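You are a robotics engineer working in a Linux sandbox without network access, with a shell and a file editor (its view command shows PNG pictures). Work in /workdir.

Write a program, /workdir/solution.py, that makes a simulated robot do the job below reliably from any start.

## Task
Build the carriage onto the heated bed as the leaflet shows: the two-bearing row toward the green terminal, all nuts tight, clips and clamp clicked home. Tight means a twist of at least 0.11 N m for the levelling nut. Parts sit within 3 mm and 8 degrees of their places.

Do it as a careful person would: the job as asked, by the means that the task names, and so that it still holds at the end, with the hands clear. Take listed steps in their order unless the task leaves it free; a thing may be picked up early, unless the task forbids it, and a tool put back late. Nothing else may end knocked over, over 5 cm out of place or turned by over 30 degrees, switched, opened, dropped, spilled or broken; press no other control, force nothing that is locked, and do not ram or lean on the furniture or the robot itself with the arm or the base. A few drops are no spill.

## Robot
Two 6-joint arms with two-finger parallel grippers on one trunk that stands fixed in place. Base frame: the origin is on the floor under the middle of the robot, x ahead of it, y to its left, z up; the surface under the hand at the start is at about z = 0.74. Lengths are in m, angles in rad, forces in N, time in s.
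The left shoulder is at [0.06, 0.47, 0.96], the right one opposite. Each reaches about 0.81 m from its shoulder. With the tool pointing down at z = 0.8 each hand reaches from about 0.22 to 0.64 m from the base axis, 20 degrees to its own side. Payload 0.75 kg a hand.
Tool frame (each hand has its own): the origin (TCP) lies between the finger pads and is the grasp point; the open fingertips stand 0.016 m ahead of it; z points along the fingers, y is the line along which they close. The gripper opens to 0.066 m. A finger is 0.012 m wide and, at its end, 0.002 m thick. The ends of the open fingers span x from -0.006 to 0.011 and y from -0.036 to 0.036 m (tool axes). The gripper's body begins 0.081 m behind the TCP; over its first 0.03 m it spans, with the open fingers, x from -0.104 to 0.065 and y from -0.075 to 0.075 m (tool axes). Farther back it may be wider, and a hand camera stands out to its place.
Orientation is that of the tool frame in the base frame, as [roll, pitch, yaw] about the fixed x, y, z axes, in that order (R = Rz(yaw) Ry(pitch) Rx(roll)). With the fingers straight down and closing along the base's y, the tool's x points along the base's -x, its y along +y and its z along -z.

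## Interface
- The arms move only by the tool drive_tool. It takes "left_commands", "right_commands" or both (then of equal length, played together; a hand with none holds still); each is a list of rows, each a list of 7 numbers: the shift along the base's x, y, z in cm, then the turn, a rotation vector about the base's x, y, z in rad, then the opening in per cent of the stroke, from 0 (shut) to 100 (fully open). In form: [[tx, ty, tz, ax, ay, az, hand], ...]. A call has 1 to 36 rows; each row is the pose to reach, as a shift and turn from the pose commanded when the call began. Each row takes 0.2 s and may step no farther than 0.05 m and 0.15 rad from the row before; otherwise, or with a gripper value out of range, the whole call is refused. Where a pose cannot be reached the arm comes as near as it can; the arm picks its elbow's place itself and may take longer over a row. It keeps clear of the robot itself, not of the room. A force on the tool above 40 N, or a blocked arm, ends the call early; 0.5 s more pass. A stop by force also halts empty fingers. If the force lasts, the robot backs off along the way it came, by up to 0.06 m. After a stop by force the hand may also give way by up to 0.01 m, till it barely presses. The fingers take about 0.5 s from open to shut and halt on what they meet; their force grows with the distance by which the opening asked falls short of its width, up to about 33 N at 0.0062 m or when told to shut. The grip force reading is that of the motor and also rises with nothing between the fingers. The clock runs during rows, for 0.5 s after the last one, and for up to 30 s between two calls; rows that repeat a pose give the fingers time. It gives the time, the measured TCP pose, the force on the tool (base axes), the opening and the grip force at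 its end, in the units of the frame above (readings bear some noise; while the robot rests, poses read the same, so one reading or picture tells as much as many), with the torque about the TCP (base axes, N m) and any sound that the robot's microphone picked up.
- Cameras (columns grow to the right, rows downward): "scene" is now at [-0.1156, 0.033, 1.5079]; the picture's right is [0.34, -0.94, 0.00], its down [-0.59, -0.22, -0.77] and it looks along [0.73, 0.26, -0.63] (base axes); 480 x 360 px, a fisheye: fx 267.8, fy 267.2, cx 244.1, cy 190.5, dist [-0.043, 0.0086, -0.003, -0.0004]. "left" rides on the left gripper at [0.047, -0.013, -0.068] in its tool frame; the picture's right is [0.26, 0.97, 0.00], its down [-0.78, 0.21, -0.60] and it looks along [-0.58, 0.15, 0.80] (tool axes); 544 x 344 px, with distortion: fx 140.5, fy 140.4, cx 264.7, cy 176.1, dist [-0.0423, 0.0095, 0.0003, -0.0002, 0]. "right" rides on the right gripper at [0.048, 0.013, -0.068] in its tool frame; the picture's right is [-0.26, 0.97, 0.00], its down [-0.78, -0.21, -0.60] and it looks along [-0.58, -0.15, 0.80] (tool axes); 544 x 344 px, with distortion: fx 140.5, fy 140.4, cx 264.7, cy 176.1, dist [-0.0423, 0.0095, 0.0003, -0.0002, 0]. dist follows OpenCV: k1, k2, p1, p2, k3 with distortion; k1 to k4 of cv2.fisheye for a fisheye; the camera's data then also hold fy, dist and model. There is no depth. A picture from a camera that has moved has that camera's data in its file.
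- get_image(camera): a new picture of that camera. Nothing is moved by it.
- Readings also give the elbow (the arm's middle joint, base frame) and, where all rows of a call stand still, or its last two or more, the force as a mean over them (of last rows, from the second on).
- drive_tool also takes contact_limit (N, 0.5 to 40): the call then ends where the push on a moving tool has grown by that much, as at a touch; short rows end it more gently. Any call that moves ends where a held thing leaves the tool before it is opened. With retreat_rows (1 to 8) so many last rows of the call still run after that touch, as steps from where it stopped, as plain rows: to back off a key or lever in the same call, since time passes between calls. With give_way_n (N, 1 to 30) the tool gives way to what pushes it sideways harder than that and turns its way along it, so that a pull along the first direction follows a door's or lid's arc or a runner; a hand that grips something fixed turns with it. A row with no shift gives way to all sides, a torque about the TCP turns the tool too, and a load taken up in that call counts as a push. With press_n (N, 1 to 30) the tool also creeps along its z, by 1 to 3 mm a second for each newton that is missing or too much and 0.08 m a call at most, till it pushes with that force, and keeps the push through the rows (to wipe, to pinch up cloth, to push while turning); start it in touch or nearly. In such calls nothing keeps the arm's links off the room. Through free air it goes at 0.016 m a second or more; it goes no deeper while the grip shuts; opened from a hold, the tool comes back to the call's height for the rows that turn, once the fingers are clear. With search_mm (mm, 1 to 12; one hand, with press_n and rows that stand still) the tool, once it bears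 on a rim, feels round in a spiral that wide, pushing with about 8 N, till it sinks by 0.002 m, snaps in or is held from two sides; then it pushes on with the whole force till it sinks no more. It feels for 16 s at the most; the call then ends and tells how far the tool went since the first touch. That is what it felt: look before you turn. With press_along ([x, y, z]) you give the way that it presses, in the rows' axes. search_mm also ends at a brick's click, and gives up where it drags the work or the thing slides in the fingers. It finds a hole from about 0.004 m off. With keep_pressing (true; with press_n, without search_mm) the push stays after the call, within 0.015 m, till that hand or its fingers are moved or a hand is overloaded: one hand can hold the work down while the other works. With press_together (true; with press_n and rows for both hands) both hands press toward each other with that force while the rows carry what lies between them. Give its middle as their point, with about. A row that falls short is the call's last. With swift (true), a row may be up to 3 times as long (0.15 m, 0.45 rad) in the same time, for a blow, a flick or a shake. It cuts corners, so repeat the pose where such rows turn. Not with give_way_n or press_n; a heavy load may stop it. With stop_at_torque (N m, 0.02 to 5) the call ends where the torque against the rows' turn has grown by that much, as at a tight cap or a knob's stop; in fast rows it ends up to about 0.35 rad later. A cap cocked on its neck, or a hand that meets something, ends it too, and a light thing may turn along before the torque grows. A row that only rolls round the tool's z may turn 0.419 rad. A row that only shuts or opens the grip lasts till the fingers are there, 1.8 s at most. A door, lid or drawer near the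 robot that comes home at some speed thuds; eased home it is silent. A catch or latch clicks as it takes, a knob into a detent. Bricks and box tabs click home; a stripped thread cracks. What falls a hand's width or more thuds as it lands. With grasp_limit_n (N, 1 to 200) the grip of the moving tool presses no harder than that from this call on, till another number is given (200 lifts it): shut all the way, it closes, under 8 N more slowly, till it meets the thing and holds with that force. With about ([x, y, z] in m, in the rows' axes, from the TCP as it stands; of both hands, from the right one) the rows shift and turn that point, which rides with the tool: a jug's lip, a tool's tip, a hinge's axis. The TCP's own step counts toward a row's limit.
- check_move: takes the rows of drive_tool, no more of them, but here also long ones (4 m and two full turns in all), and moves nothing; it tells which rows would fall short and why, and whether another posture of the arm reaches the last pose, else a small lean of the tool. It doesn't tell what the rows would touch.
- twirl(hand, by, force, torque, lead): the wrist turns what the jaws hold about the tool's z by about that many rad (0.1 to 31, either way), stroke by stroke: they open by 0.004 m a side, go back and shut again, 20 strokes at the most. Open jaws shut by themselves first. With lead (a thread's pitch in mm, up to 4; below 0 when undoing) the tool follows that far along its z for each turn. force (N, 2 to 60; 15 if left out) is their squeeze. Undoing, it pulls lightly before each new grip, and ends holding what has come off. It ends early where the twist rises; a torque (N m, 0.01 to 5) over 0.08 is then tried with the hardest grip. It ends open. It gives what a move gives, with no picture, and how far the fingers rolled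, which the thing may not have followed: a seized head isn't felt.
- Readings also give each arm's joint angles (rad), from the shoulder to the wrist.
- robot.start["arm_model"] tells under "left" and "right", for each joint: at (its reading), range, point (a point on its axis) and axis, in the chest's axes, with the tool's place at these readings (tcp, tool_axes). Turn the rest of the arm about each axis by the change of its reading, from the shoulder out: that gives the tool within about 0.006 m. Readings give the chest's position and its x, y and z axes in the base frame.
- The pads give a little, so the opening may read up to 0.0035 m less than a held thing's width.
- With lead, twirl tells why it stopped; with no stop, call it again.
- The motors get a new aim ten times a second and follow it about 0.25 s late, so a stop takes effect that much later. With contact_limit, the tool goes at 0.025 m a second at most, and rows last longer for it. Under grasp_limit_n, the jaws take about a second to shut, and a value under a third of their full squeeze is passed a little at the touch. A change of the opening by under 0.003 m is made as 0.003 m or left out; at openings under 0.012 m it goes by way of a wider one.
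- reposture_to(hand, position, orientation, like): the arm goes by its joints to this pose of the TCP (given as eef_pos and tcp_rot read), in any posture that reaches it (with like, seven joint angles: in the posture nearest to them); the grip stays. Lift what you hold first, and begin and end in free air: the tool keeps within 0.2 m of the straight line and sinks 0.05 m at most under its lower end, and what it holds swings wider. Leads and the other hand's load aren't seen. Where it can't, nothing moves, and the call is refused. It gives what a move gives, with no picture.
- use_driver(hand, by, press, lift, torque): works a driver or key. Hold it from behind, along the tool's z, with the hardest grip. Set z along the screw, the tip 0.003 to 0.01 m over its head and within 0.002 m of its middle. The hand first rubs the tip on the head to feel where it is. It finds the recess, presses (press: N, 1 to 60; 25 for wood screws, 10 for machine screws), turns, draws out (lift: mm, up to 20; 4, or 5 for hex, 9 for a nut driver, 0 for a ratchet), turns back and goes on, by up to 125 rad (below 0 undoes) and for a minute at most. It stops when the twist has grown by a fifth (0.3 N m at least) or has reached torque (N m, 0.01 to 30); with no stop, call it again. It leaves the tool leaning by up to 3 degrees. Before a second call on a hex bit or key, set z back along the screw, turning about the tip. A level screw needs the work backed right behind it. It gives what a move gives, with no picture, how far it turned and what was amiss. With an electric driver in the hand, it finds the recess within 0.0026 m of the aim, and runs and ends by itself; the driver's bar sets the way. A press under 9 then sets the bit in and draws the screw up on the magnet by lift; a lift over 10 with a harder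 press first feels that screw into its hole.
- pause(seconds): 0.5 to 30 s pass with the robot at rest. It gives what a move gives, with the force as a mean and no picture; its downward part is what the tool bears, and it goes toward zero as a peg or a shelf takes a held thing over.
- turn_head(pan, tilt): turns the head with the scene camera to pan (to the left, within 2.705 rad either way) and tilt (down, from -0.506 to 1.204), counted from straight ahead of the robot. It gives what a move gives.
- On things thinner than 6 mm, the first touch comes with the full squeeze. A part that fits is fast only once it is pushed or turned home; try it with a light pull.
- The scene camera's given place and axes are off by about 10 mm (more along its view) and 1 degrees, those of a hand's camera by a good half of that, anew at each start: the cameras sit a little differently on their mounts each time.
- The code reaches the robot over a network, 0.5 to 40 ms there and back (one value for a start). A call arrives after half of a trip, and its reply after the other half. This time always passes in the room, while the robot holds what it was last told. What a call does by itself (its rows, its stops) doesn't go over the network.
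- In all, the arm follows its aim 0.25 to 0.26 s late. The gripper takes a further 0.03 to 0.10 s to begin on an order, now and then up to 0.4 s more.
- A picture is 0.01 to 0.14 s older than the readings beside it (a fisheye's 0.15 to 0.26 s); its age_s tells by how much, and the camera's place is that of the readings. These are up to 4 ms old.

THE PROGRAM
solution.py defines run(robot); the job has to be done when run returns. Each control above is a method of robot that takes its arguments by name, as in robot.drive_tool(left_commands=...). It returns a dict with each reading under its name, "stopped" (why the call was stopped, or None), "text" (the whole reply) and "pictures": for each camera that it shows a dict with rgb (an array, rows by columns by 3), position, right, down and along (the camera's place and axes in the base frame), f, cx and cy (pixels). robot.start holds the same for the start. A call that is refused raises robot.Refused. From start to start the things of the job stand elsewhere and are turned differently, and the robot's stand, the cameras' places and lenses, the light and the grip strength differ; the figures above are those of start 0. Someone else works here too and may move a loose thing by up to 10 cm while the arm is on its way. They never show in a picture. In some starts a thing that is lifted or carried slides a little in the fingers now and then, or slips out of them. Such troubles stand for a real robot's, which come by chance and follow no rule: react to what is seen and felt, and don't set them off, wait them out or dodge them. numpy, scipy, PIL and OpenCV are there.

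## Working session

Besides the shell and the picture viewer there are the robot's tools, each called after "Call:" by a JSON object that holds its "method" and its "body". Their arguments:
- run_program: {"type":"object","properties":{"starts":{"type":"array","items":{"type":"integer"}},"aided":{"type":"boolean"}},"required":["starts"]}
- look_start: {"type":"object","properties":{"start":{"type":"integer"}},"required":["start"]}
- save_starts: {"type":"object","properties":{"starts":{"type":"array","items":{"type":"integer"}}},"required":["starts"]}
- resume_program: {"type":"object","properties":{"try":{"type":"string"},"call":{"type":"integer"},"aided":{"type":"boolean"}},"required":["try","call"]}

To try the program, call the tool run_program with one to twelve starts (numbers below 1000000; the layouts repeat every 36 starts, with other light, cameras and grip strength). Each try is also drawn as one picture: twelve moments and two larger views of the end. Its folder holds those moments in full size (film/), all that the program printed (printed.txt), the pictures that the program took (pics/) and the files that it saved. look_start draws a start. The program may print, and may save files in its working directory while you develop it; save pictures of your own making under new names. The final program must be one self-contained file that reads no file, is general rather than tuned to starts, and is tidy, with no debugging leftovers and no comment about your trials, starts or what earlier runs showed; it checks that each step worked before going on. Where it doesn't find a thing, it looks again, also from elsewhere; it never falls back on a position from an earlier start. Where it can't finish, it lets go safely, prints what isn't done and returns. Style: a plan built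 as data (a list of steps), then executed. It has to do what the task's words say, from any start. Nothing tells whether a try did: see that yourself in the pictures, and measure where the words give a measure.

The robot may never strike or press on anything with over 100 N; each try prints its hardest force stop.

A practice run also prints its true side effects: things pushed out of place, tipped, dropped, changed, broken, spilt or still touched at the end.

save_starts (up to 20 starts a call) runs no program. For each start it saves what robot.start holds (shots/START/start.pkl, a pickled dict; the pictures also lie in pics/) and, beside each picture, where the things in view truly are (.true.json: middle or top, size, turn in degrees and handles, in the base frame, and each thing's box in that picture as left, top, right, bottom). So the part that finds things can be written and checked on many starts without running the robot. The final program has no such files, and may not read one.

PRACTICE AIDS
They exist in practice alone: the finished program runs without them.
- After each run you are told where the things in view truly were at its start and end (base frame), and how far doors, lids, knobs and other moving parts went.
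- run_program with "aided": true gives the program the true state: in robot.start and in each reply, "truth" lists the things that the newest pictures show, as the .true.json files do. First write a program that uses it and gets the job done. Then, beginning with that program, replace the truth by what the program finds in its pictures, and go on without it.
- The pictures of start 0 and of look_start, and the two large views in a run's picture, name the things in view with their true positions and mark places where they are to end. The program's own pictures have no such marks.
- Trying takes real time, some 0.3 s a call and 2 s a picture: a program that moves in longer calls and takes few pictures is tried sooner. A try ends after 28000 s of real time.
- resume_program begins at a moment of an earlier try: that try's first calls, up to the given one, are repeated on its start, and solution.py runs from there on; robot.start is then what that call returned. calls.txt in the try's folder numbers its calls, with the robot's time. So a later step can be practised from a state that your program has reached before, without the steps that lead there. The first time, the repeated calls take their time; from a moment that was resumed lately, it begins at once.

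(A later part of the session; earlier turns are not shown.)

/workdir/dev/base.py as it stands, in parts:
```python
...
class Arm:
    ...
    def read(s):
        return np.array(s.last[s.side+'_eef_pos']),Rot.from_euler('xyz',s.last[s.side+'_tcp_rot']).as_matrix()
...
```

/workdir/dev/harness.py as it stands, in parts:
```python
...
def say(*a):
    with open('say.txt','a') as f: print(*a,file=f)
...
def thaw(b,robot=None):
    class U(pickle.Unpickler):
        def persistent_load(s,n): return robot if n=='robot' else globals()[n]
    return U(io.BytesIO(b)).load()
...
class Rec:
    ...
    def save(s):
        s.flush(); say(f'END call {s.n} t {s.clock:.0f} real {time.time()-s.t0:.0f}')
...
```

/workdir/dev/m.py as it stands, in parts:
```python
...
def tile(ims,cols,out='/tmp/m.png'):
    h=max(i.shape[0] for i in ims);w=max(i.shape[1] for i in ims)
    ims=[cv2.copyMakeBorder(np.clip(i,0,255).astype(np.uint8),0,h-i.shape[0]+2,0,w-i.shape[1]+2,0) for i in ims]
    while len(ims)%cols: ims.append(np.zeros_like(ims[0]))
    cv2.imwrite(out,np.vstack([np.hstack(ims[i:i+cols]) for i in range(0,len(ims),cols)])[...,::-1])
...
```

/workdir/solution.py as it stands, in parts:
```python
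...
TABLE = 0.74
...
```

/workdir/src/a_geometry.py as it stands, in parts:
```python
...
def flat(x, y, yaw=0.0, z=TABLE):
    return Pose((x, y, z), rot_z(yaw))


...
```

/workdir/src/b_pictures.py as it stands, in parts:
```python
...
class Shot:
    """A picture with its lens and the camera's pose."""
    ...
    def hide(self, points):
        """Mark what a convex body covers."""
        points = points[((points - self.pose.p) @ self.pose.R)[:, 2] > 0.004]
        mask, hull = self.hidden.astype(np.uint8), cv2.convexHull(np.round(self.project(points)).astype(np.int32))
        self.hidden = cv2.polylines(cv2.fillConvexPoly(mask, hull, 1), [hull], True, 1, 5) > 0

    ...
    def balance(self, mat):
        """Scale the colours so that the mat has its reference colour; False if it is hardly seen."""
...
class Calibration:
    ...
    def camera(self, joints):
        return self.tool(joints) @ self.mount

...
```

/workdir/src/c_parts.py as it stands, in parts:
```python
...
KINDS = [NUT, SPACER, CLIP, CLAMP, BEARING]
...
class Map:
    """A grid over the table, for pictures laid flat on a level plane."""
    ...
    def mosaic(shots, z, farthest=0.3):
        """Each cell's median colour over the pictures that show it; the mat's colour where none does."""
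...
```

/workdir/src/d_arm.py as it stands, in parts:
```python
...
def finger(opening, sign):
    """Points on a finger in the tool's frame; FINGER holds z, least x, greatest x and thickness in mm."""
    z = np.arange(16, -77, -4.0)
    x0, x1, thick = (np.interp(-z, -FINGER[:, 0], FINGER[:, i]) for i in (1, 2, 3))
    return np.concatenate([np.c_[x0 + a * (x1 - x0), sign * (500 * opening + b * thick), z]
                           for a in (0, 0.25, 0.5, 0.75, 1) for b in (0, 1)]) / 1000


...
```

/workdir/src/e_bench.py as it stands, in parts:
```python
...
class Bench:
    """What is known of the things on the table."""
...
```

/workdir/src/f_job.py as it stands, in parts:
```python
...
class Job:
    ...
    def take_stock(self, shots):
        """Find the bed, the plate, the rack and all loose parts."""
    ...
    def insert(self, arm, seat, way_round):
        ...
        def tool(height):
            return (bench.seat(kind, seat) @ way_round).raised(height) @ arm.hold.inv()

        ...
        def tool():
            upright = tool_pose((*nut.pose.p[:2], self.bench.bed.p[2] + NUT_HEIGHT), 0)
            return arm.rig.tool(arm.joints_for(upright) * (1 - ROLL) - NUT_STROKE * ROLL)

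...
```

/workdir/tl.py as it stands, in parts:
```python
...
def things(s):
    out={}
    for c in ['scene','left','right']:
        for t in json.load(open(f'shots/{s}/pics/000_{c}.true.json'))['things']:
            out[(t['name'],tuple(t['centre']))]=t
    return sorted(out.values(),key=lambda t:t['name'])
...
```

```bash
cd /workdir; cat dev/harness.py build.py; cat dev/dry.py; cat dev/m.py; cat tl.py
```

```text
# ---- development harness
import pickle, time, os, io, base64, traceback
np.set_printoptions(precision=4, suppress=True, linewidth=200, legacy='1.25')
def say(*a):
    with open('say.txt','a') as f: print(*a,file=f)
def mm(v): return (np.array(v)*1000).round(1)
def lean_of(T): return round(float(np.arccos(min(1,-T.R[2,2]))*np.sign(-T.R[2,0])),2)
def show(arm,goal,tag=''):
    P=arm.pose; say(f'  [{arm.robot.n}] {tag} {arm.side[0]} miss',mm(goal.p-P.p),np.degrees(norm(vector_of(goal.R@P.R.T))).round(1),'F',arm.force,'w',arm.width)
def _make(name): return object.__new__(globals()[name])
def _tuple(name,v): return globals()[name](*v)
SINGLE=['SPACER','NUT','BEARING','CLIP','CLAMP','BED','PLATE','RACK']
CLASSES=['Pose','Arm','Job','Bench','Part','Calibration','Shot']
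def freeze(o):
    class P(pickle.Pickler):
        def persistent_id(s,x):
            if type(x).__name__=='Rec': return 'robot'
            for n in SINGLE+CLASSES+['_make']:
                if x is globals()[n]: return n
        def reducer_override(s,x):
            if type(x).__name__ in CLASSES:
                d=dict(x.__dict__)
                if type(x).__name__=='Shot':
                    d['raw']=x.raw.astype(np.uint8);d['rgb']=x.rgb.astype(np.float16);d.pop('ridges',None)
                return _make,(type(x).__name__,),d
            return NotImplemented
    b=io.BytesIO();P(b).dump(o);return b.getvalue()
def thaw(b,robot=None):
    class U(pickle.Unpickler):
        def persistent_load(s,n): return robot if n=='robot' else globals()[n]
    return U(io.BytesIO(b)).load()
NAMES={'spacer':'spacer','nut':'nut','bearing':'linear bearing','clip':'clip','clamp':'clamp','bed':'bed','plate':'plate','rack':'zzz'}
class Rec:
    def __init__(s, robot):
        s.r=robot; s.start=robot.start; s.Refused=robot.Refused; s.log=[]; s.n=0; s.truth=robot.start.get('truth') or []; s.t0=time.time()
        s.first=0; s.last=OPT.get('last',99); s.strict=OPT.get('strict',0); s.job=None; s.clock=0
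    def __getattr__(s, name):
        if name.startswith('__'): raise AttributeError(name)
        def call(**kw):
            r=getattr(s.r,name)(**kw); s.n+=1
            if r.get('truth'): s.truth=r['truth']
            s.clock=r.get('clock',s.clock)
            if name=='get_image' and s.job and s.job.bench and kw['camera']!='scene':
                arm=[a for a in s.job.arms if a.side==kw['camera']][0]
                s.log.append((s.n,kw['camera'],arm.joints,arm.width,r['pictures'][kw['camera']],r.get('truth')))
            return r
        return call
    def restored(s):
        if not CK: return None
        s.n,s.first,job=thaw(base64.b64decode(CK),s)
        for a in job.arms: a.take(s.start)
        return job
    def checkpoint(s,job,number,title):
        s.job=job; open(f'ck{number}.pkl','wb').write(freeze((s.n,number,job))); say(f'== {number} {title} call {s.n} t {s.clock:.0f} real {time.time()-s.t0:.0f}'); s.flush()
    def keep(s,name,o): open(name+'.pkl','wb').write(freeze(o))
    def flush(s):
        with open('looks.pkl','ab') as f:
            for l in s.log: pickle.dump(l,f)
        s.log=[]
    def save(s):
        s.flush(); say(f'END call {s.n} t {s.clock:.0f} real {time.time()-s.t0:.0f}')
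    def near(s,name,p):
        t=[t for t in s.truth if t['name'].endswith(NAMES[name])]
        return min(t,key=lambda t:norm(np.array(t['centre'])-p)) if t else None
    def off(s,kind,p):
        t=s.near(kind.name,p)
        return '' if not t else 'T'+str(((np.array(t['centre'])-p)*1000).round().astype(int))+(f"t{t['tilt']}" if t['tilt'] else '')
    def askew(s,kind,pose):
        t=s.near(kind.name,pose.p)
        return None if not t else round(float(np.degrees(wrap(np.arctan2(-pose.R[1,2],-pose.R[0,2])-np.radians(t['yaw']+90)))))
    def gap(s,kind,seat):
        b=s.near('bed',np.zeros(3))
        if not b: return ''
        f=FITTINGS[kind];S=flat(*b['centre'][:2],np.radians(b['yaw']),BED.top+(0.022 if f.base is PLATE else 0))@f.seats[seat]
        t=s.near(kind.name,S.p)
        return '' if not t else 'G'+str(((np.array(t['centre'])-S.p)*1000).round().astype(int))+f" t{t['tilt']} y{t['yaw']:.0f}"
import sys,glob,base64,re
# build.py final | build.py [ck=file] [last=N] [strict=1]
src='\n\n\n'.join(open(f).read().strip('\n') for f in sorted(glob.glob('/workdir/src/*.py')))+'\n'
if sys.argv[1:]==['final']:
    src=re.sub(r'#F ','',''.join(l for l in src.splitlines(True) if not l.rstrip().endswith('#D')))
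else:
    o=dict(a.split('=') for a in sys.argv[1:]);ck=o.pop('ck',None);extra=o.pop('x',None)
    src+='\n\nOPT=%r\nCK=%r\n'%({k:int(v) for k,v in o.items()},base64.b64encode(open(ck,'rb').read()) if ck else None)+open('/workdir/dev/harness.py').read()
    if extra: src+=open(extra).read()
open('/workdir/solution.py','w').write(src)
compile(src,'solution.py','exec')
"""kinematic dry run with perfect vision: catches programming errors and routes"""
import sys,os;sys.path.insert(0,'/workdir/dev')
from t_plan import *
import m
G=m.__dict__;G['OPT']={};G['CK']=None;exec(open('/workdir/dev/harness.py').read(),G)
class Fake:
    Refused=KeyError
    def __init__(s,st):
        s.start=pickle.load(open(f'/workdir/shots/{st}/start.pkl','rb'));s.rep=dict(s.start);s.rows=0
    def drive_tool(s,**kw):
        r=dict(s.rep,stopped=None,text='')
        for a in s.job.arms:
            rows=kw.get(a.side+'_commands')
            if not rows: continue
            assert 1<=len(rows)<=36;prev=np.zeros(7);s.rows+=len(rows)+2.5;P0=forward(a.side,a.aim)
            for row in np.array(rows):
                assert norm(row[:3]-prev[:3])<=5,row
                v=vector_of(rot_of(row[3:6])@rot_of(prev[3:6]).T);P=Pose(P0.p+row[:3]/100,rot_of(row[3:6])@P0.R)
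                assert norm(v)<=0.15 or (norm(v)<0.419 and norm(np.cross(v,P.R[:,2]))<1e-3),v
                prev=row;q=inverse(a.side,P);assert q is not None and (q>JOINT_LOW-0.03).all() and (q<JOINT_HIGH+0.03).all(),q
                for b in s.job.arms:
                    if b is not a and len(kw)<2 or b is not a and 'grasp_limit_n' in kw: s.gap=min(s.gap,gap_between(P,b.pose) if norm(P.p-b.pose.p)<0.35 else 1)
            q=q+sag(q)-a.play;T=forward(a.side,q);r[a.side+'_eef_pos']=T.p;r[a.side+'_tcp_rot']=Rotation.from_matrix(T.R).as_euler('xyz')
            r[a.side+'_width']=max(row[6]/100*0.066,s.w);r['heard']='snap' if a.load else ''
            r[a.side+'_ft_torque']=[0,0,0.1+0.3*('stop_at_torque' in kw and s.k%7==6)];s.k+='stop_at_torque' in kw
        s.rep=r;return r
    def turn_head(s,**k): return s.rep
    def get_image(s,camera): return s.start
for st in map(int,sys.argv[1:]):
    os.chdir('/workdir');arms,b=world(st);os.chdir('/tmp');open('say.txt','w');f=Fake(st);f.w=0.004;f.k=0;f.gap=1
    G['calibrate']=lambda *a:(b.mat,1);Kind.fit=Board.fit=lambda s,shots,pose,*a:(pose,0.99)
    def stock(s,shots): s.bench=b
    Job.take_stock=stock;Shot.balance=lambda *a:1;Shot.hide=lambda *a:1
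    if not hasattr(Job,'i0'): Job.i0=Job.__init__;Job.t0=Job.take
    def init(s,r): Job.i0(s,r);f.job=s
    def take(s,p,mv):
        f.w=mv.grasp.width;Job.t0(s,p,mv)
    def lead(s,*a): f.w=0.004;Job.l0(s,*a)
    if not hasattr(Job,'l0'): Job.l0=Job.lead_bed
    Job.__init__=init;Job.take=take;Job.lead_bed=lead;G['Rec'].keep=lambda *a:0;G['Rec'].flush=lambda *a:0;G['OPT']['strict']=1
    print(st,end=' ');run(f);print('   sim s',round(f.rows*0.2),'joint routes',open('say.txt').read().count('joint route'),'gap',round(f.gap,3),flush=True)
import sys,pickle,os
import glob
for _f in sorted(glob.glob('/workdir/src/*.py')): exec(compile(open(_f).read(),_f,'exec'))
np.set_printoptions(precision=4,suppress=True,linewidth=160)
def shots005():
    f='/tmp/s005.pkl'
    if not os.path.exists(f):
        import t_cal
        d,P,rigs,shots,mat,share,cov,m0=t_cal.load('005_start0',0)
        out={s:[(e[5],sh.pose.p,sh.pose.R,sh.joints) for e,sh in zip([e for e in P if e[1]==s],shots[s])] for s in shots}
        pickle.dump((out,(mat.p,mat.R)),open(f,'wb'))
    out,m=pickle.load(open(f,'rb'));mat=Pose(*m)
    S={s:[Shot(p,Pose(a,b),q) for p,a,b,q in out[s]] for s in out}
    for s in S:
        for sh in S[s]: sh.balance(mat)
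    return S,mat
def ortho(shot,frame,x0,x1,y0,y1,res,z=0,grid=10,gain=1.0,gamma=1.0):
    """mm; picture right = frame x, up = frame y"""
    xs=np.arange(x0,x1,res);ys=np.arange(y1,y0,-res)
    X,Y=np.meshgrid(xs,ys);P=frame@(np.dstack([X,Y,0*X+z])/1000)
    uv=shot.project(P).astype(np.float32)
    im=cv2.remap(shot.rgb,uv[...,0],uv[...,1],cv2.INTER_CUBIC)
    im=(np.clip(im*gain/255,0,1)**gamma*255).astype(np.uint8).copy()
    if grid:
        for g in np.arange(np.ceil(x0/grid)*grid,x1,grid):
            c=int(round((g-x0)/res)); cv2.line(im,(c,0),(c,6),(255,255,0)); cv2.putText(im,'%d'%g,(c-8,17),0,0.33,(255,255,0))
            for h in np.arange(np.ceil(y0/grid)*grid,y1,grid): im[min(int(round((y1-h)/res)),len(im)-1),min(c,im.shape[1]-1)]=(255,0,255)
        for h in np.arange(np.ceil(y0/grid)*grid,y1,grid):
            r=int(round((y1-h)/res)); cv2.line(im,(0,r),(6,r),(255,255,0)); cv2.putText(im,'%d'%h,(8,r+4),0,0.33,(255,255,0))
    return im
def tile(ims,cols,out='/tmp/m.png'):
    h=max(i.shape[0] for i in ims);w=max(i.shape[1] for i in ims)
    ims=[cv2.copyMakeBorder(np.clip(i,0,255).astype(np.uint8),0,h-i.shape[0]+2,0,w-i.shape[1]+2,0) for i in ims]
    while len(ims)%cols: ims.append(np.zeros_like(ims[0]))
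    cv2.imwrite(out,np.vstack([np.hstack(ims[i:i+cols]) for i in range(0,len(ims),cols)])[...,::-1])
def virtual(shot,target,half,px=400,gain=1.0,gamma=1.0,lines=(),up=UP):
    """perspective view from the shot's camera centred on target; half = half width at the target, m"""
    d=np.array(target)-shot.pose.p;r=norm(d);z=d/r;x=np.cross(z,up);x/=norm(x);y=np.cross(z,x)
    a=np.linspace(-half,half,px);X,Y=np.meshgrid(a,a)
    P=np.array(target)+X[...,None]*x+Y[...,None]*y
    uv=shot.project(P).astype(np.float32)
    im=cv2.remap(shot.rgb,uv[...,0],uv[...,1],cv2.INTER_CUBIC)
    im=(np.clip(im*gain/255,0,1)**gamma*255).astype(np.uint8).copy()
    for L,col in lines:
        c=(np.asarray(L)-shot.pose.p)@np.stack([x,y,z],1);n=(c[...,:2]/c[...,2:]*r+half)/(2*half)*(px-1)
        for e in n: cv2.polylines(im,[np.round(e*16).astype(np.int32)],False,col,1,cv2.LINE_AA,4)
    return im
def box_edges(lo,hi):
    import itertools
    c=np.array(list(itertools.product(*zip(lo,hi))),float)
    return np.array([(a,b) for a,b in itertools.combinations(c,2) if (a!=b).sum()==1])
def from_run(run,ck):
    """calibrated shots of a recorded run: {call: Shot}"""
    n,st,extra=pickle.load(open(ck if '/' in ck else f'/workdir/runs/{run}/{ck}','rb'))
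    rigs={}
    for s,d in st.items():
        r=Calibration.__new__(Calibration);r.side=s;r.nominal=Pose(*d['nom']);r.set(d['x']);rigs[s]=r
    start,log=pickle.load(open(f'/workdir/runs/{run}/rec.pkl','rb'))
    last=start;S={};mat=flat(*extra['mat']) if 'mat' in extra else None
    for n,name,kw,r,t in log:
        if 'left_eef_pos' in r: last=r
        if name=='get_image' and kw['camera']!='scene':
            s=kw['camera'];q=inverse(s,read_pose(last,s));sh=Shot(r['pictures'][s],rigs[s].camera(q),q);sh.side=s;sh.tool=rigs[s].tool(q);sh.truth=r.get('truth');sh.width=last[s+'_width']
            if mat: sh.balance(mat)
            for sg in(-1,1): sh.hide(sh.tool@finger(sh.width,sg))
            S[n]=sh
    return S,rigs,mat,log
import json,sys,glob
def things(s):
    out={}
    for c in ['scene','left','right']:
        for t in json.load(open(f'shots/{s}/pics/000_{c}.true.json'))['things']:
            out[(t['name'],tuple(t['centre']))]=t
    return sorted(out.values(),key=lambda t:t['name'])
if __name__=='__main__':
    for s in sys.argv[1:]:
        print('start',s)
        for t in things(s):
            print('  ',{k:v for k,v in t.items() if k!='box'})
```

```bash
cd /workdir; python3 build.py strict=1 last=7
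```

```text
(no output)
```

Call:
{"method": "run_program", "body": {"starts": [0,1,7,10,11,13], "aided": true}}

```text
start 0: the program crashed; ended at 95 s after 70 calls; force stops 0; side effects: none; picture: runs/031_start0/film.png
truly, at the start (base frame, m): heated bed middle [0.537, -0.011, 0.76], turned -91.0 degrees; carriage plate middle [0.498, 0.256, 0.762], turned -101.0 degrees; silicone spacer middle [0.322, 0.106, 0.749], turned -26.0 degrees; silicone spacer middle [0.396, 0.081, 0.749], turned -180.0 degrees; silicone spacer middle [0.394, -0.044, 0.749], turned 157.0 degrees; silicone spacer middle [0.362, 0.29, 0.749], turned 53.0 degrees; linear bearing middle [0.404, -0.196, 0.752], turned -158.0 degrees; linear bearing middle [0.441, -0.181, 0.752], turned -158.0 degrees; linear bearing middle [0.478, -0.165, 0.752], turned -158.0 degrees; levelling nut middle [0.31, -0.091, 0.748], turned -40.0 degrees; levelling nut middle [0.318, -0.247, 0.748], turned 1.0 degrees; levelling nut middle [0.595, -0.193, 0.748], turned 178.0 degrees; levelling nut middle [0.654, -0.222, 0.748], turned -15.0 degrees; bearing clip middle [0.359, 0.166, 0.747], turned 5.0 degrees; bearing clip middle [0.495, -0.269, 0.747], turned -59.0 degrees; bearing clip middle [0.555, -0.25, 0.747], turned -18.0 degrees
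truly, at the end (base frame, m): heated bed middle [0.537, -0.011, 0.76], turned -91.0 degrees; carriage plate middle [0.498, 0.256, 0.762], turned -101.0 degrees; silicone spacer middle [0.322, 0.106, 0.749], turned -26.0 degrees; silicone spacer middle [0.396, 0.081, 0.749], turned -180.0 degrees; silicone spacer middle [0.394, -0.044, 0.749], turned 157.0 degrees; silicone spacer middle [0.362, 0.29, 0.749], turned 53.0 degrees; linear bearing middle [0.404, -0.196, 0.752], turned -158.0 degrees; linear bearing middle [0.441, -0.181, 0.752], turned -158.0 degrees; levelling nut middle [0.31, -0.091, 0.748], turned -40.0 degrees; levelling nut middle [0.318, -0.247, 0.748], turned 1.0 degrees; levelling nut middle [0.595, -0.193, 0.748], turned 178.0 degrees; levelling nut middle [0.654, -0.222, 0.748], turned -15.0 degrees; bearing clip middle [0.359, 0.166, 0.747], turned 5.0 degrees; bearing clip middle [0.495, -0.269, 0.747], turned -59.0 degrees; bearing clip middle [0.555, -0.25, 0.747], turned -18.0 degrees; belt clamp middle [0.398, 0.031, 0.746], turned 86.0 degrees
Traceback (most recent call last):
  File "solution.py", line 1743, in run
    action(job, *details)
    ~~~~~~^^^^^^^^^^^^^^^
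  File "solution.py", line 1357, in get_ready
    self.take_stock(sum(shots.values(), []))
    ~~~~~~~~~~~~~~~^^^^^^^^^^^^^^^^^^^^^^^^^
  File "solution.py", line 1392, in take_stock
    known = [(part.pose.p, part.kind.radius + 0.005) for part in bench.parts if part.kind.colour is kind.colour]
                                                                                ^^^^^^^^^^^^^^^^
AttributeError: 'Board' object has no attribute 'colour'

start 1: the program crashed; ended at 95 s after 70 calls; force stops 0; side effects: none; picture: runs/031_start1/film.png
truly, at the start (base frame, m): heated bed middle [0.567, 0.109, 0.76], turned -89.0 degrees; carriage plate middle [0.586, 0.327, 0.762], turned -75.0 degrees; silicone spacer middle [0.389, 0.061, 0.749], turned 77.0 degrees; silicone spacer middle [0.416, 0.197, 0.749], turned -77.0 degrees; silicone spacer middle [0.388, 0.247, 0.749], turned -68.0 degrees; silicone spacer middle [0.377, 0.4, 0.749], turned 97.0 degrees; linear bearing middle [0.333, -0.086, 0.752], turned -176.0 degrees; linear bearing middle [0.373, -0.083, 0.752], turned -176.0 degrees; linear bearing middle [0.412, -0.081, 0.752], turned -176.0 degrees; levelling nut middle [0.474, -0.093, 0.748], turned 44.0 degrees; levelling nut middle [0.434, 0.13, 0.748], turned -63.0 degrees; levelling nut middle [0.619, -0.183, 0.748], turned 122.0 degrees; levelling nut middle [0.545, -0.124, 0.748], turned -117.0 degrees; bearing clip middle [0.308, 0.296, 0.747], turned 166.0 degrees; bearing clip middle [0.651, -0.119, 0.747], turned -5.0 degrees; bearing clip middle [0.424, -0.022, 0.747], turned -44.0 degrees
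truly, at the end (base frame, m): heated bed middle [0.567, 0.109, 0.76], turned -89.0 degrees; carriage plate middle [0.586, 0.327, 0.762], turned -75.0 degrees; silicone spacer middle [0.389, 0.061, 0.749], turned 77.0 degrees; silicone spacer middle [0.416, 0.197, 0.749], turned -77.0 degrees; silicone spacer middle [0.388, 0.247, 0.749], turned -68.0 degrees; silicone spacer middle [0.377, 0.4, 0.749], turned 97.0 degrees; linear bearing middle [0.333, -0.086, 0.752], turned -176.0 degrees; linear bearing middle [0.373, -0.083, 0.752], turned -176.0 degrees; linear bearing middle [0.412, -0.081, 0.752], turned -176.0 degrees; levelling nut middle [0.474, -0.093, 0.748], turned 44.0 degrees; levelling nut middle [0.434, 0.13, 0.748], turned -63.0 degrees; levelling nut middle [0.619, -0.183, 0.748], turned 122.0 degrees; levelling nut middle [0.545, -0.124, 0.748], turned -117.0 degrees; bearing clip middle [0.308, 0.296, 0.747], turned 166.0 degrees; belt clamp middle [0.33, 0.014, 0.746], turned -118.0 degrees; fan bracket middle [0.355, -0.445, 0.745], turned -87.0 degrees
Traceback (most recent call last):
  File "solution.py", line 1743, in run
    action(job, *details)
    ~~~~~~^^^^^^^^^^^^^^^
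  File "solution.py", line 1357, in get_ready
    self.take_stock(sum(shots.values(), []))
    ~~~~~~~~~~~~~~~^^^^^^^^^^^^^^^^^^^^^^^^^
  File "solution.py", line 1392, in take_stock
    known = [(part.pose.p, part.kind.radius + 0.005) for part in bench.parts if part.kind.colour is kind.colour]
                                                                                ^^^^^^^^^^^^^^^^
AttributeError: 'Board' object has no attribute 'colour'

start 7: the program crashed; ended at 94 s after 70 calls; force stops 0; side effects: none; picture: runs/031_start7/film.png
truly, at the start (base frame, m): heated bed middle [0.495, 0.035, 0.76], turned -94.0 degrees; carriage plate middle [0.561, 0.244, 0.762], turned -98.0 degrees; silicone spacer middle [0.388, 0.313, 0.749], turned -128.0 degrees; silicone spacer middle [0.318, 0.138, 0.749], turned 21.0 degrees; silicone spacer middle [0.301, 0.31, 0.749], turned 38.0 degrees; silicone spacer middle [0.341, 0.082, 0.749], turned -81.0 degrees; linear bearing middle [0.386, -0.221, 0.752], turned 174.0 degrees; linear bearing middle [0.426, -0.225, 0.752], turned 174.0 degrees; linear bearing middle [0.466, -0.229, 0.752], turned 174.0 degrees; levelling nut middle [0.34, 0.013, 0.748], turned -51.0 degrees; levelling nut middle [0.725, -0.262, 0.748], turned -75.0 degrees; levelling nut middle [0.624, -0.155, 0.748], turned -1.0 degrees; levelling nut middle [0.53, -0.191, 0.748], turned -147.0 degrees; bearing clip middle [0.406, 0.269, 0.747], turned -79.0 degrees; bearing clip middle [0.378, -0.103, 0.747], turned -34.0 degrees; bearing clip middle [0.323, -0.066, 0.747], turned -104.0 degrees
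truly, at the end (base frame, m): heated bed middle [0.495, 0.035, 0.76], turned -94.0 degrees; carriage plate middle [0.561, 0.244, 0.762], turned -98.0 degrees; silicone spacer middle [0.388, 0.313, 0.749], turned -128.0 degrees; silicone spacer middle [0.318, 0.138, 0.749], turned 21.0 degrees; silicone spacer middle [0.301, 0.31, 0.749], turned 38.0 degrees; silicone spacer middle [0.341, 0.082, 0.749], turned -81.0 degrees; linear bearing middle [0.386, -0.221, 0.752], turned 174.0 degrees; linear bearing middle [0.426, -0.225, 0.752], turned 174.0 degrees; linear bearing middle [0.466, -0.229, 0.752], turned 174.0 degrees; levelling nut middle [0.34, 0.013, 0.748], turned -51.0 degrees; levelling nut middle [0.725, -0.262, 0.748], turned -75.0 degrees; levelling nut middle [0.624, -0.155, 0.748], turned -1.0 degrees; levelling nut middle [0.53, -0.191, 0.748], turned -147.0 degrees; bearing clip middle [0.406, 0.269, 0.747], turned -79.0 degrees; bearing clip middle [0.378, -0.103, 0.747], turned -34.0 degrees; bearing clip middle [0.323, -0.066, 0.747], turned -104.0 degrees
Traceback (most recent call last):
  File "solution.py", line 1743, in run
    action(job, *details)
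    ~~~~~~^^^^^^^^^^^^^^^
  File "solution.py", line 1357, in get_ready
    self.take_stock(sum(shots.values(), []))
    ~~~~~~~~~~~~~~~^^^^^^^^^^^^^^^^^^^^^^^^^
  File "solution.py", line 1392, in take_stock
    known = [(part.pose.p, part.kind.radius + 0.005) for part in bench.parts if part.kind.colour is kind.colour]
                                                                                ^^^^^^^^^^^^^^^^
AttributeError: 'Board' object has no attribute 'colour'

start 10: the program crashed; ended at 95 s after 70 calls; force stops 0; side effects: none; picture: runs/031_start10/film.png
truly, at the start (base frame, m): heated bed middle [0.556, -0.048, 0.76], turned 172.0 degrees; carriage plate middle [0.578, 0.193, 0.762], turned -83.0 degrees; silicone spacer middle [0.424, 0.024, 0.749], turned -71.0 degrees; silicone spacer middle [0.4, 0.087, 0.749], turned -31.0 degrees; silicone spacer middle [0.447, 0.127, 0.749], turned -107.0 degrees; silicone spacer middle [0.357, -0.094, 0.749], turned 64.0 degrees; linear bearing middle [0.381, -0.23, 0.752], turned -178.0 degrees; linear bearing middle [0.421, -0.228, 0.752], turned -178.0 degrees; linear bearing middle [0.461, -0.227, 0.752], turned -178.0 degrees; levelling nut middle [0.611, -0.232, 0.748], turned 104.0 degrees; levelling nut middle [0.412, -0.306, 0.748], turned 134.0 degrees; levelling nut middle [0.53, -0.193, 0.748], turned 173.0 degrees; levelling nut middle [0.575, -0.302, 0.748], turned -56.0 degrees; bearing clip middle [0.421, -0.072, 0.747], turned -9.0 degrees; bearing clip middle [0.371, 0.001, 0.747], turned 31.0 degrees; bearing clip middle [0.704, -0.315, 0.747], turned 157.0 degrees
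truly, at the end (base frame, m): heated bed middle [0.556, -0.048, 0.76], turned 172.0 degrees; carriage plate middle [0.578, 0.193, 0.762], turned -83.0 degrees; silicone spacer middle [0.424, 0.024, 0.749], turned -71.0 degrees; silicone spacer middle [0.4, 0.087, 0.749], turned -31.0 degrees; silicone spacer middle [0.447, 0.127, 0.749], turned -107.0 degrees; silicone spacer middle [0.357, -0.094, 0.749], turned 64.0 degrees; linear bearing middle [0.381, -0.23, 0.752], turned -178.0 degrees; linear bearing middle [0.421, -0.228, 0.752], turned -178.0 degrees; linear bearing middle [0.461, -0.227, 0.752], turned -178.0 degrees; levelling nut middle [0.611, -0.232, 0.748], turned 104.0 degrees; levelling nut middle [0.412, -0.306, 0.748], turned 134.0 degrees; levelling nut middle [0.53, -0.193, 0.748], turned 173.0 degrees; levelling nut middle [0.575, -0.302, 0.748], turned -56.0 degrees; bearing clip middle [0.421, -0.072, 0.747], turned -9.0 degrees; bearing clip middle [0.371, 0.001, 0.747], turned 31.0 degrees; bearing clip middle [0.704, -0.315, 0.747], turned 157.0 degrees
Traceback (most recent call last):
  File "solution.py", line 1743, in run
    action(job, *details)
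    ~~~~~~^^^^^^^^^^^^^^^
  File "solution.py", line 1357, in get_ready
    self.take_stock(sum(shots.values(), []))
    ~~~~~~~~~~~~~~~^^^^^^^^^^^^^^^^^^^^^^^^^
  File "solution.py", line 1392, in take_stock
    known = [(part.pose.p, part.kind.radius + 0.005) for part in bench.parts if part.kind.colour is kind.colour]
                                                                                ^^^^^^^^^^^^^^^^
AttributeError: 'Board' object has no attribute 'colour'

start 11: the program crashed; ended at 95 s after 70 calls; force stops 0; side effects: none; picture: runs/031_start11/film.png
truly, at the start (base frame, m): heated bed middle [0.565, 0.014, 0.76], turned -88.0 degrees; carriage plate middle [0.576, 0.215, 0.762], turned -92.0 degrees; silicone spacer middle [0.329, 0.206, 0.749], turned 1.0 degrees; silicone spacer middle [0.386, 0.143, 0.749], turned 0.0 degrees; silicone spacer middle [0.416, -0.043, 0.749], turned 111.0 degrees; silicone spacer middle [0.428, 0.099, 0.749], turned 63.0 degrees; linear bearing middle [0.331, -0.2, 0.752], turned -175.0 degrees; linear bearing middle [0.371, -0.196, 0.752], turned -175.0 degrees; linear bearing middle [0.411, -0.193, 0.752], turned -175.0 degrees; levelling nut middle [0.382, 0.018, 0.748], turned 1.0 degrees; levelling nut middle [0.496, -0.246, 0.748], turned 164.0 degrees; levelling nut middle [0.648, -0.139, 0.748], turned -157.0 degrees; levelling nut middle [0.623, -0.257, 0.748], turned -16.0 degrees; bearing clip middle [0.356, -0.074, 0.747], turned -108.0 degrees; bearing clip middle [0.311, 0.059, 0.747], turned -30.0 degrees; bearing clip middle [0.537, -0.155, 0.747], turned -173.0 degrees
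truly, at the end (base frame, m): heated bed middle [0.565, 0.014, 0.76], turned -88.0 degrees; carriage plate middle [0.576, 0.215, 0.762], turned -92.0 degrees; silicone spacer middle [0.329, 0.206, 0.749], turned 1.0 degrees; silicone spacer middle [0.386, 0.143, 0.749], turned 0.0 degrees; silicone spacer middle [0.416, -0.043, 0.749], turned 111.0 degrees; silicone spacer middle [0.428, 0.099, 0.749], turned 63.0 degrees; linear bearing middle [0.331, -0.2, 0.752], turned -175.0 degrees; linear bearing middle [0.371, -0.196, 0.752], turned -175.0 degrees; linear bearing middle [0.411, -0.193, 0.752], turned -175.0 degrees; levelling nut middle [0.382, 0.018, 0.748], turned 1.0 degrees; levelling nut middle [0.496, -0.246, 0.748], turned 164.0 degrees; levelling nut middle [0.648, -0.139, 0.748], turned -157.0 degrees; levelling nut middle [0.623, -0.257, 0.748], turned -16.0 degrees; bearing clip middle [0.356, -0.074, 0.747], turned -108.0 degrees; bearing clip middle [0.311, 0.059, 0.747], turned -30.0 degrees; belt clamp middle [0.36, 0.25, 0.746], turned 57.0 degrees
Traceback (most recent call last):
  File "solution.py", line 1743, in run
    action(job, *details)
    ~~~~~~^^^^^^^^^^^^^^^
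  File "solution.py", line 1357, in get_ready
    self.take_stock(sum(shots.values(), []))
    ~~~~~~~~~~~~~~~^^^^^^^^^^^^^^^^^^^^^^^^^
  File "solution.py", line 1392, in take_stock
    known = [(part.pose.p, part.kind.radius + 0.005) for part in bench.parts if part.kind.colour is kind.colour]
                                                                                ^^^^^^^^^^^^^^^^
AttributeError: 'Board' object has no attribute 'colour'

start 13: the program crashed; ended at 95 s after 68 calls; force stops 0; side effects: none; picture: runs/031_start13/film.png
truly, at the start (base frame, m): heated bed middle [0.582, 0.037, 0.76], turned -92.0 degrees; carriage plate middle [0.567, 0.251, 0.762], turned -74.0 degrees; silicone spacer middle [0.349, 0.356, 0.749], turned 147.0 degrees; silicone spacer middle [0.421, 0.0, 0.749], turned 137.0 degrees; silicone spacer middle [0.423, -0.07, 0.749], turned -135.0 degrees; silicone spacer middle [0.394, 0.05, 0.749], turned -62.0 degrees; linear bearing middle [0.435, -0.12, 0.752], turned 175.0 degrees; linear bearing middle [0.475, -0.123, 0.752], turned 175.0 degrees; linear bearing middle [0.515, -0.127, 0.752], turned 175.0 degrees; levelling nut middle [0.44, -0.192, 0.748], turned 179.0 degrees; levelling nut middle [0.541, -0.201, 0.748], turned -110.0 degrees; levelling nut middle [0.692, -0.137, 0.748], turned -87.0 degrees; levelling nut middle [0.587, -0.114, 0.748], turned 157.0 degrees; bearing clip middle [0.422, 0.191, 0.747], turned 35.0 degrees; bearing clip middle [0.46, -0.027, 0.747], turned -179.0 degrees; belt clamp middle [0.376, -0.002, 0.746], turned -81.0 degrees
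truly, at the end (base frame, m): heated bed middle [0.582, 0.037, 0.76], turned -92.0 degrees; carriage plate middle [0.567, 0.251, 0.762], turned -74.0 degrees; silicone spacer middle [0.349, 0.356, 0.749], turned 147.0 degrees; silicone spacer middle [0.421, 0.0, 0.749], turned 137.0 degrees; silicone spacer middle [0.423, -0.07, 0.749], turned -135.0 degrees; silicone spacer middle [0.394, 0.05, 0.749], turned -62.0 degrees; linear bearing middle [0.435, -0.12, 0.752], turned 175.0 degrees; linear bearing middle [0.475, -0.123, 0.752], turned 175.0 degrees; linear bearing middle [0.515, -0.127, 0.752], turned 175.0 degrees; levelling nut middle [0.44, -0.192, 0.748], turned 179.0 degrees; levelling nut middle [0.541, -0.201, 0.748], turned -110.0 degrees; levelling nut middle [0.692, -0.137, 0.748], turned -87.0 degrees; levelling nut middle [0.587, -0.114, 0.748], turned 157.0 degrees; bearing clip middle [0.429, 0.335, 0.747], turned -172.0 degrees; bearing clip middle [0.422, 0.191, 0.747], turned 35.0 degrees; bearing clip middle [0.46, -0.027, 0.747], turned -179.0 degrees
Traceback (most recent call last):
  File "solution.py", line 1743, in run
    action(job, *details)
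    ~~~~~~^^^^^^^^^^^^^^^
  File "solution.py", line 1357, in get_ready
    self.take_stock(sum(shots.values(), []))
    ~~~~~~~~~~~~~~~^^^^^^^^^^^^^^^^^^^^^^^^^
  File "solution.py", line 1392, in take_stock
    known = [(part.pose.p, part.kind.radius + 0.005) for part in bench.parts if part.kind.colour is kind.colour]
                                                                                ^^^^^^^^^^^^^^^^
AttributeError: 'Board' object has no attribute 'colour'
```

```bash
cd /workdir; python3 - <<'E'
import re
p='src/f_job.py';s=open(p).read()
s=s.replace("for part in bench.parts if part.kind.colour is kind.colour]","for part in bench.parts if part.kind in KINDS]")
open(p,'w').write(s)
p='dev/harness.py';s=open(p).read()
s+='''
_run=run
def run(robot):
    try: _run(robot)
    except Exception:
        say(traceback.format_exc()); print('CRASH',traceback.format_exc().splitlines()[-1])
        if REC: REC[-1].save()
'''
s=s.replace("class Rec:\n    def __init__(s, robot):\n","REC=[]\nclass Rec:\n    def __init__(s, robot):\n        REC.append(s)\n")
open(p,'w').write(s)
E
cat runs/031_start*/say.txt
cat > dev/h.py <<'E'
"""load sources + harness for offline work"""
import sys,os;sys.path.insert(0,'/workdir/dev')
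import m
G=m.__dict__;G['OPT']={};G['CK']=None;exec(open('/workdir/dev/harness.py').read(),G)
G['say']=print
globals().update({k:v for k,v in G.items() if not k.startswith('__')})
sys.path.insert(0,'/workdir');import tl,json
def load(f,robot=None):
    o=thaw(open(f,'rb').read(),robot)
    return o
def survey(run):
    S=load(f'/workdir/runs/{run}/survey.pkl')
    for s in S:
        for sh in S[s]: sh.raw=sh.raw.astype(np.float32);sh.rgb=sh.rgb.astype(np.float32)
    return S
class Dummy(Rec):
    def __init__(s,truth=()): s.truth=list(truth);s.n=0
def looks(run,job,lo=0,hi=1e9):
    out={}
    with open(f'/workdir/runs/{run}/looks.pkl','rb') as f:
        while 1:
            try: n,side,q,w,pic,truth=pickle.load(f)
            except EOFError: break
            if not lo<=n<=hi: continue
            arm=[a for a in job.arms if a.side==side][0]
            sh=Shot(pic,arm.rig.camera(q),q);sh.tool=arm.rig.tool(q);sh.side=side;sh.truth=truth;sh.width=w
            for sg in(-1,1): sh.hide(sh.tool@finger(w,sg))
            sh.balance(job.bench.mat);out[n]=sh
    return out
def job_of(run,k): return load(f'/workdir/runs/{run}/ck{k}.pkl',Dummy())[2]
E
cat > dev/t_stock.py <<'E'
from h import *
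import time,re
for run in sys.argv[1:]:
    st=int(run.split('start')[1]);os.chdir('/workdir')
    S=survey(run);l=[l for l in open(f'/workdir/runs/{run}/say.txt') if l.startswith('mat')][0]
    v=[float(x) for x in re.findall(r'-?\d+\.\d*',l)]
    j=Job.__new__(Job);j.robot=Dummy(tl.things(st%36));j.bench=Bench(flat(v[0],v[1],v[3]));t=time.time()
    print(run);j.take_stock(sum(S.values(),[]));print(time.time()-t)
E
cd dev; python3 t_stock.py 031_start0 031_start1 031_start7 031_start10 031_start11 031_start13
```

```text
== 0 look over the table call 0 t 0 real 0
mat [ 0.3018 -0.2476  0.74  ] 0.006466417120863873 0.9772591262716936
board bed [542.2  -7.  743. ] -90.6 0.87 0.92
board plate [501.4 259.1 757.2] -101.0 0.87 0.91
board rack [ 446.4 -177.7  744.5] 22.7 0.89 0.86
== 0 look over the table call 0 t 0 real 0
mat [ 0.2944 -0.1536  0.74  ] -0.003568784377800186 0.9820420728578758
board bed [567.2 104.5 743. ] -89.6 0.89 0.99
board plate [587.2 322.4 757.2] -75.1 0.89 0.94
board rack [372.  -87.3 744.5] 3.6 0.9 0.85
== 0 look over the table call 0 t 0 real 0
mat [ 0.2918 -0.3017  0.74  ] 0.0032291071808808434 0.9729860106126387
board bed [551.6 -49.3 743. ] 171.7 0.89 0.9
board plate [573.4 192.2 757.2] -82.6 0.87 0.93
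board rack [ 416.9 -229.9  744.5] 2.4 0.89 0.85
== 0 look over the table call 0 t 0 real 0
mat [ 0.3042 -0.2472  0.74  ] 0.0006585886999761902 0.9791777896422851
board bed [573.8  16.6 743. ] -87.6 0.89 0.91
board plate [585.  217.5 757.2] -91.8 0.89 0.94
board rack [ 380.3 -193.8  744.5] 5.1 0.92 0.86
== 0 look over the table call 0 t 0 real 0
mat [ 0.3397 -0.2025  0.74  ] -0.005522469640691495 0.9866261398176291
board bed [578.3  32.9 743. ] -92.0 0.88 0.94
board plate [563.8 247.3 757.2] -74.1 0.85 0.88
board rack [ 469.8 -127.1  744.5] 174.2 0.9 0.79
== 0 look over the table call 0 t 0 real 0
mat [ 0.2892 -0.2483  0.74  ] -0.0045499859905596095 0.9788933257273246
board bed [490.5  35.5 743. ] -93.9 0.9 0.82
board plate [557.3 243.5 757.2] -98.6 0.88 0.92
board rack [ 419.8 -224.2  744.5] 174.2 0.91 0.78
031_start0
board bed [542.2  -7.  743. ] -90.6 0.87 0.92
board plate [501.4 259.1 757.2] -101.0 0.87 0.91
board rack [ 446.4 -177.7  744.5] 22.7 0.89 0.86
stock nut 4 [(1.0, 659.4, -217.1, 'T[-5 -5  0]'), (0.99, 600.9, -188.6, 'T[-6 -4  0]'), (0.99, 324.8, -244.6, 'T[-7 -2  0]'), (0.99, 315.4, -89.1, 'T[-5 -2  0]')]
stock spacer 4 [(0.97, 716.5, -0.2, 'T[-323  -44    0]'), (0.96, 399.4, -41.5, 'T[-5 -3  0]'), (0.96, 365.1, 292.8, 'T[-3 -3  0]'), (0.95, 400.6, 84.3, 'T[-5 -3  0]'), (0.95, 326.5, 108.1, 'T[-4 -2  0]'), (0.91, 778.8, 118.7, 'T[-383  -38    0]')]
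stock clip 3 [(0.98, 362.4, 168.7, 'T[-3 -3  0]t90'), (0.94, 561.1, -245.2, 'T[-6 -5  0]t90'), (0.94, 501.9, -265.4, 'T[-7 -4  0]t90')]
stock clamp 1 [(0.97, 403.2, 34.3, '')]
stock bearing 3 [(0.91, 409.9, -193.0, 'T[-6 -3  0]t90'), (0.89, 484.5, -162.0, 'T[-6 -3  0]t90'), (0.88, 446.5, -177.5, 'T[-6 -4  0]t90')]
9.144759893417358
031_start1
board bed [567.2 104.5 743. ] -89.6 0.89 0.99
board plate [587.2 322.4 757.2] -75.1 0.89 0.94
board rack [372.  -87.3 744.5] 3.6 0.9 0.85
stock nut 4 [(1.0, 617.9, -187.0, 'T[1 4 0]'), (0.99, 544.3, -129.0, 'T[1 5 0]'), (0.99, 434.1, 125.9, 'T[0 4 0]'), (0.99, 472.9, -97.4, 'T[1 4 0]')]
stock spacer 4 [(0.97, 416.8, 192.3, 'T[-1  5  0]'), (0.97, 389.0, 242.9, 'T[-1  4  0]'), (0.96, 378.5, 396.3, 'T[-2  4  0]'), (0.96, 388.7, 56.3, 'T[0 5 0]'), (0.93, 755.4, 57.4, 'T[-366    4    0]')]
stock clip 3 [(0.98, 308.8, 292.2, 'T[-1  4  0]t90'), (0.97, 423.9, -26.6, 'T[0 5 0]t90'), (0.97, 648.7, -123.9, 'T[2 5 0]t90')]
stock clamp 1 [(0.99, 329.9, 10.6, '')]
stock bearing 3 [(0.9, 332.6, -89.7, 'T[0 4 0]t90'), (0.88, 412.2, -84.6, 'T[0 4 0]t90'), (0.83, 372.5, -87.1, 'T[1 4 0]t90')]
9.977771520614624
031_start7
board bed [490.5  35.5 743. ] -93.9 0.9 0.82
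board plate [557.3 243.5 757.2] -98.6 0.88 0.92
board rack [ 419.8 -224.2  744.5] 174.2 0.91 0.78
stock nut 4 [(1.0, 717.9, -262.3, 'T[7 0 0]'), (0.99, 617.8, -154.9, 'T[6 0 0]'), (0.99, 524.2, -191.1, 'T[6 0 0]'), (0.98, 334.9, 14.4, 'T[ 5 -1  0]')]
stock spacer 4 [(0.97, 701.4, -137.8, 'T[-360  220    0]'), (0.96, 297.1, 311.2, 'T[ 4 -1  0]'), (0.96, 384.4, 314.2, 'T[ 4 -1  0]'), (0.96, 314.3, 138.6, 'T[ 4 -1  0]'), (0.96, 336.8, 82.6, 'T[ 4 -1  0]'), (0.86, 707.2, -87.5, 'T[-366  170    0]')]
stock clip 3 [(0.98, 402.9, 269.8, 'T[ 3 -1  0]t90'), (0.98, 373.2, -102.3, 'T[ 5 -1  0]t90'), (0.97, 317.9, -65.1, 'T[ 5 -1  0]t90')]
stock clamp 1 [(0.98, 354.3, 212.0, '')]
stock bearing 3 [(0.92, 380.2, -220.2, 'T[ 6 -1  0]t90'), (0.91, 462.5, -228.5, 'T[ 3 -1  0]t90'), (0.85, 420.0, -224.3, 'T[ 6 -1  0]t90')]
9.31459355354309
031_start10
board bed [551.6 -49.3 743. ] 171.7 0.89 0.9
board plate [573.4 192.2 757.2] -82.6 0.87 0.93
board rack [ 416.9 -229.9  744.5] 2.4 0.89 0.85
stock nut 4 [(0.99, 408.4, -306.8, 'T[4 1 0]'), (0.99, 526.3, -194.0, 'T[4 1 0]'), (0.99, 606.8, -233.0, 'T[4 1 0]'), (0.98, 571.0, -302.9, 'T[4 1 0]')]
stock spacer 4 [(0.97, 419.6, 22.6, 'T[4 1 0]'), (0.96, 395.4, 84.7, 'T[5 2 0]'), (0.95, 352.9, -95.6, 'T[4 2 0]'), (0.95, 442.4, 125.1, 'T[5 2 0]'), (0.87, 771.4, -27.0, 'T[-347   51    0]'), (0.83, 764.3, -131.6, 'T[-340  156    0]')]
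stock clip 3 [(0.99, 416.6, -73.6, 'T[4 2 0]t90'), (0.98, 366.5, -0.8, 'T[4 2 0]t90'), (0.86, 700.4, -315.3, 'T[4 0 0]t90')]
stock clamp 1 [(0.98, 333.9, -52.9, '')]
stock bearing 3 [(0.91, 377.0, -231.4, 'T[4 1 0]t90'), (0.9, 459.2, -227.8, 'T[2 1 0]t90'), (0.87, 417.2, -229.7, 'T[4 2 0]t90')]
15.075039625167847
031_start11
board bed [573.8  16.6 743. ] -87.6 0.89 0.91
board plate [585.  217.5 757.2] -91.8 0.89 0.94
board rack [ 380.3 -193.8  744.5] 5.1 0.92 0.86
stock nut 4 [(0.99, 631.2, -253.8, 'T[-8 -3  0]'), (0.99, 505.1, -242.7, 'T[-9 -3  0]'), (0.99, 656.3, -136.4, 'T[-8 -3  0]'), (0.98, 390.2, 20.1, 'T[-8 -2  0]')]
stock spacer 4 [(0.99, 785.5, -226.2, 'T[-370  183    0]'), (0.99, 777.2, -168.8, 'T[-361  126    0]'), (0.96, 424.4, -40.3, 'T[-8 -3  0]'), (0.96, 436.9, 101.2, 'T[-9 -2  0]'), (0.95, 394.6, 145.6, 'T[-9 -3  0]'), (0.95, 337.7, 208.9, 'T[-9 -3  0]')]
stock clip 3 [(0.98, 545.2, -152.0, 'T[-8 -3  0]t90'), (0.97, 364.8, -72.0, 'T[-9 -2  0]t90'), (0.96, 319.9, 61.4, 'T[-9 -2  0]t90')]
stock clamp 1 [(0.96, 369.3, 253.1, '')]
stock bearing 3 [(0.95, 340.8, -197.4, 'T[-10  -3   0]t90'), (0.91, 380.2, -193.8, 'T[-9 -2  0]t90'), (0.88, 420.6, -190.2, 'T[-10  -3   0]t90')]
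9.700448036193848
031_start13
board bed [578.3  32.9 743. ] -92.0 0.88 0.94
board plate [563.8 247.3 757.2] -74.1 0.85 0.88
board rack [ 469.8 -127.1  744.5] 174.2 0.9 0.79
stock nut 4 [(1.0, 686.2, -142.0, 'T[6 5 0]'), (0.99, 535.3, -204.5, 'T[6 4 0]'), (0.99, 581.4, -117.5, 'T[6 3 0]'), (0.99, 434.3, -195.0, 'T[6 3 0]')]
stock spacer 4 [(0.99, 801.1, -45.0, 'T[-378  -25    0]'), (0.96, 795.9, 12.2, 'T[-375  -12    0]'), (0.96, 416.3, -3.0, 'T[5 3 0]'), (0.95, 346.4, 352.8, 'T[3 3 0]'), (0.95, 389.8, 46.9, 'T[4 3 0]'), (0.95, 417.8, -72.9, 'T[5 3 0]')]
stock clip 3 [(0.99, 455.4, -30.8, 'T[5 4 0]t90'), (0.99, 426.9, 331.9, 'T[  -5 -141    0]t90'), (0.98, 418.5, 188.0, 'T[4 3 0]t90')]
stock clamp 1 [(0.96, 833.8, 233.8, 'T[-458 -236    0]t90'), (0.93, 371.7, -4.4, 'T[4 2 0]t90')]
stock bearing 3 [(0.89, 510.6, -131.1, 'T[4 4 0]t90'), (0.88, 429.2, -122.6, 'T[6 3 0]t90'), (0.74, 469.5, -127.9, 'T[6 5 0]t90')]
9.52600359916687
```

```bash
cd /workdir/dev; cat > t_mos.py <<'E'
from h import *
ims=[]
for run in sys.argv[1:]:
    S=survey(run);mo,seen=Map.mosaic(sum(S.values(),[]),TABLE+0.01);mo[~seen]=0
    ims.append(mo[::-1,::-1])
tile(ims,3)
E
python3 t_mos.py 031_start0 031_start1 031_start7 031_start10 031_start11 031_start13
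```

```text
(no output)
```

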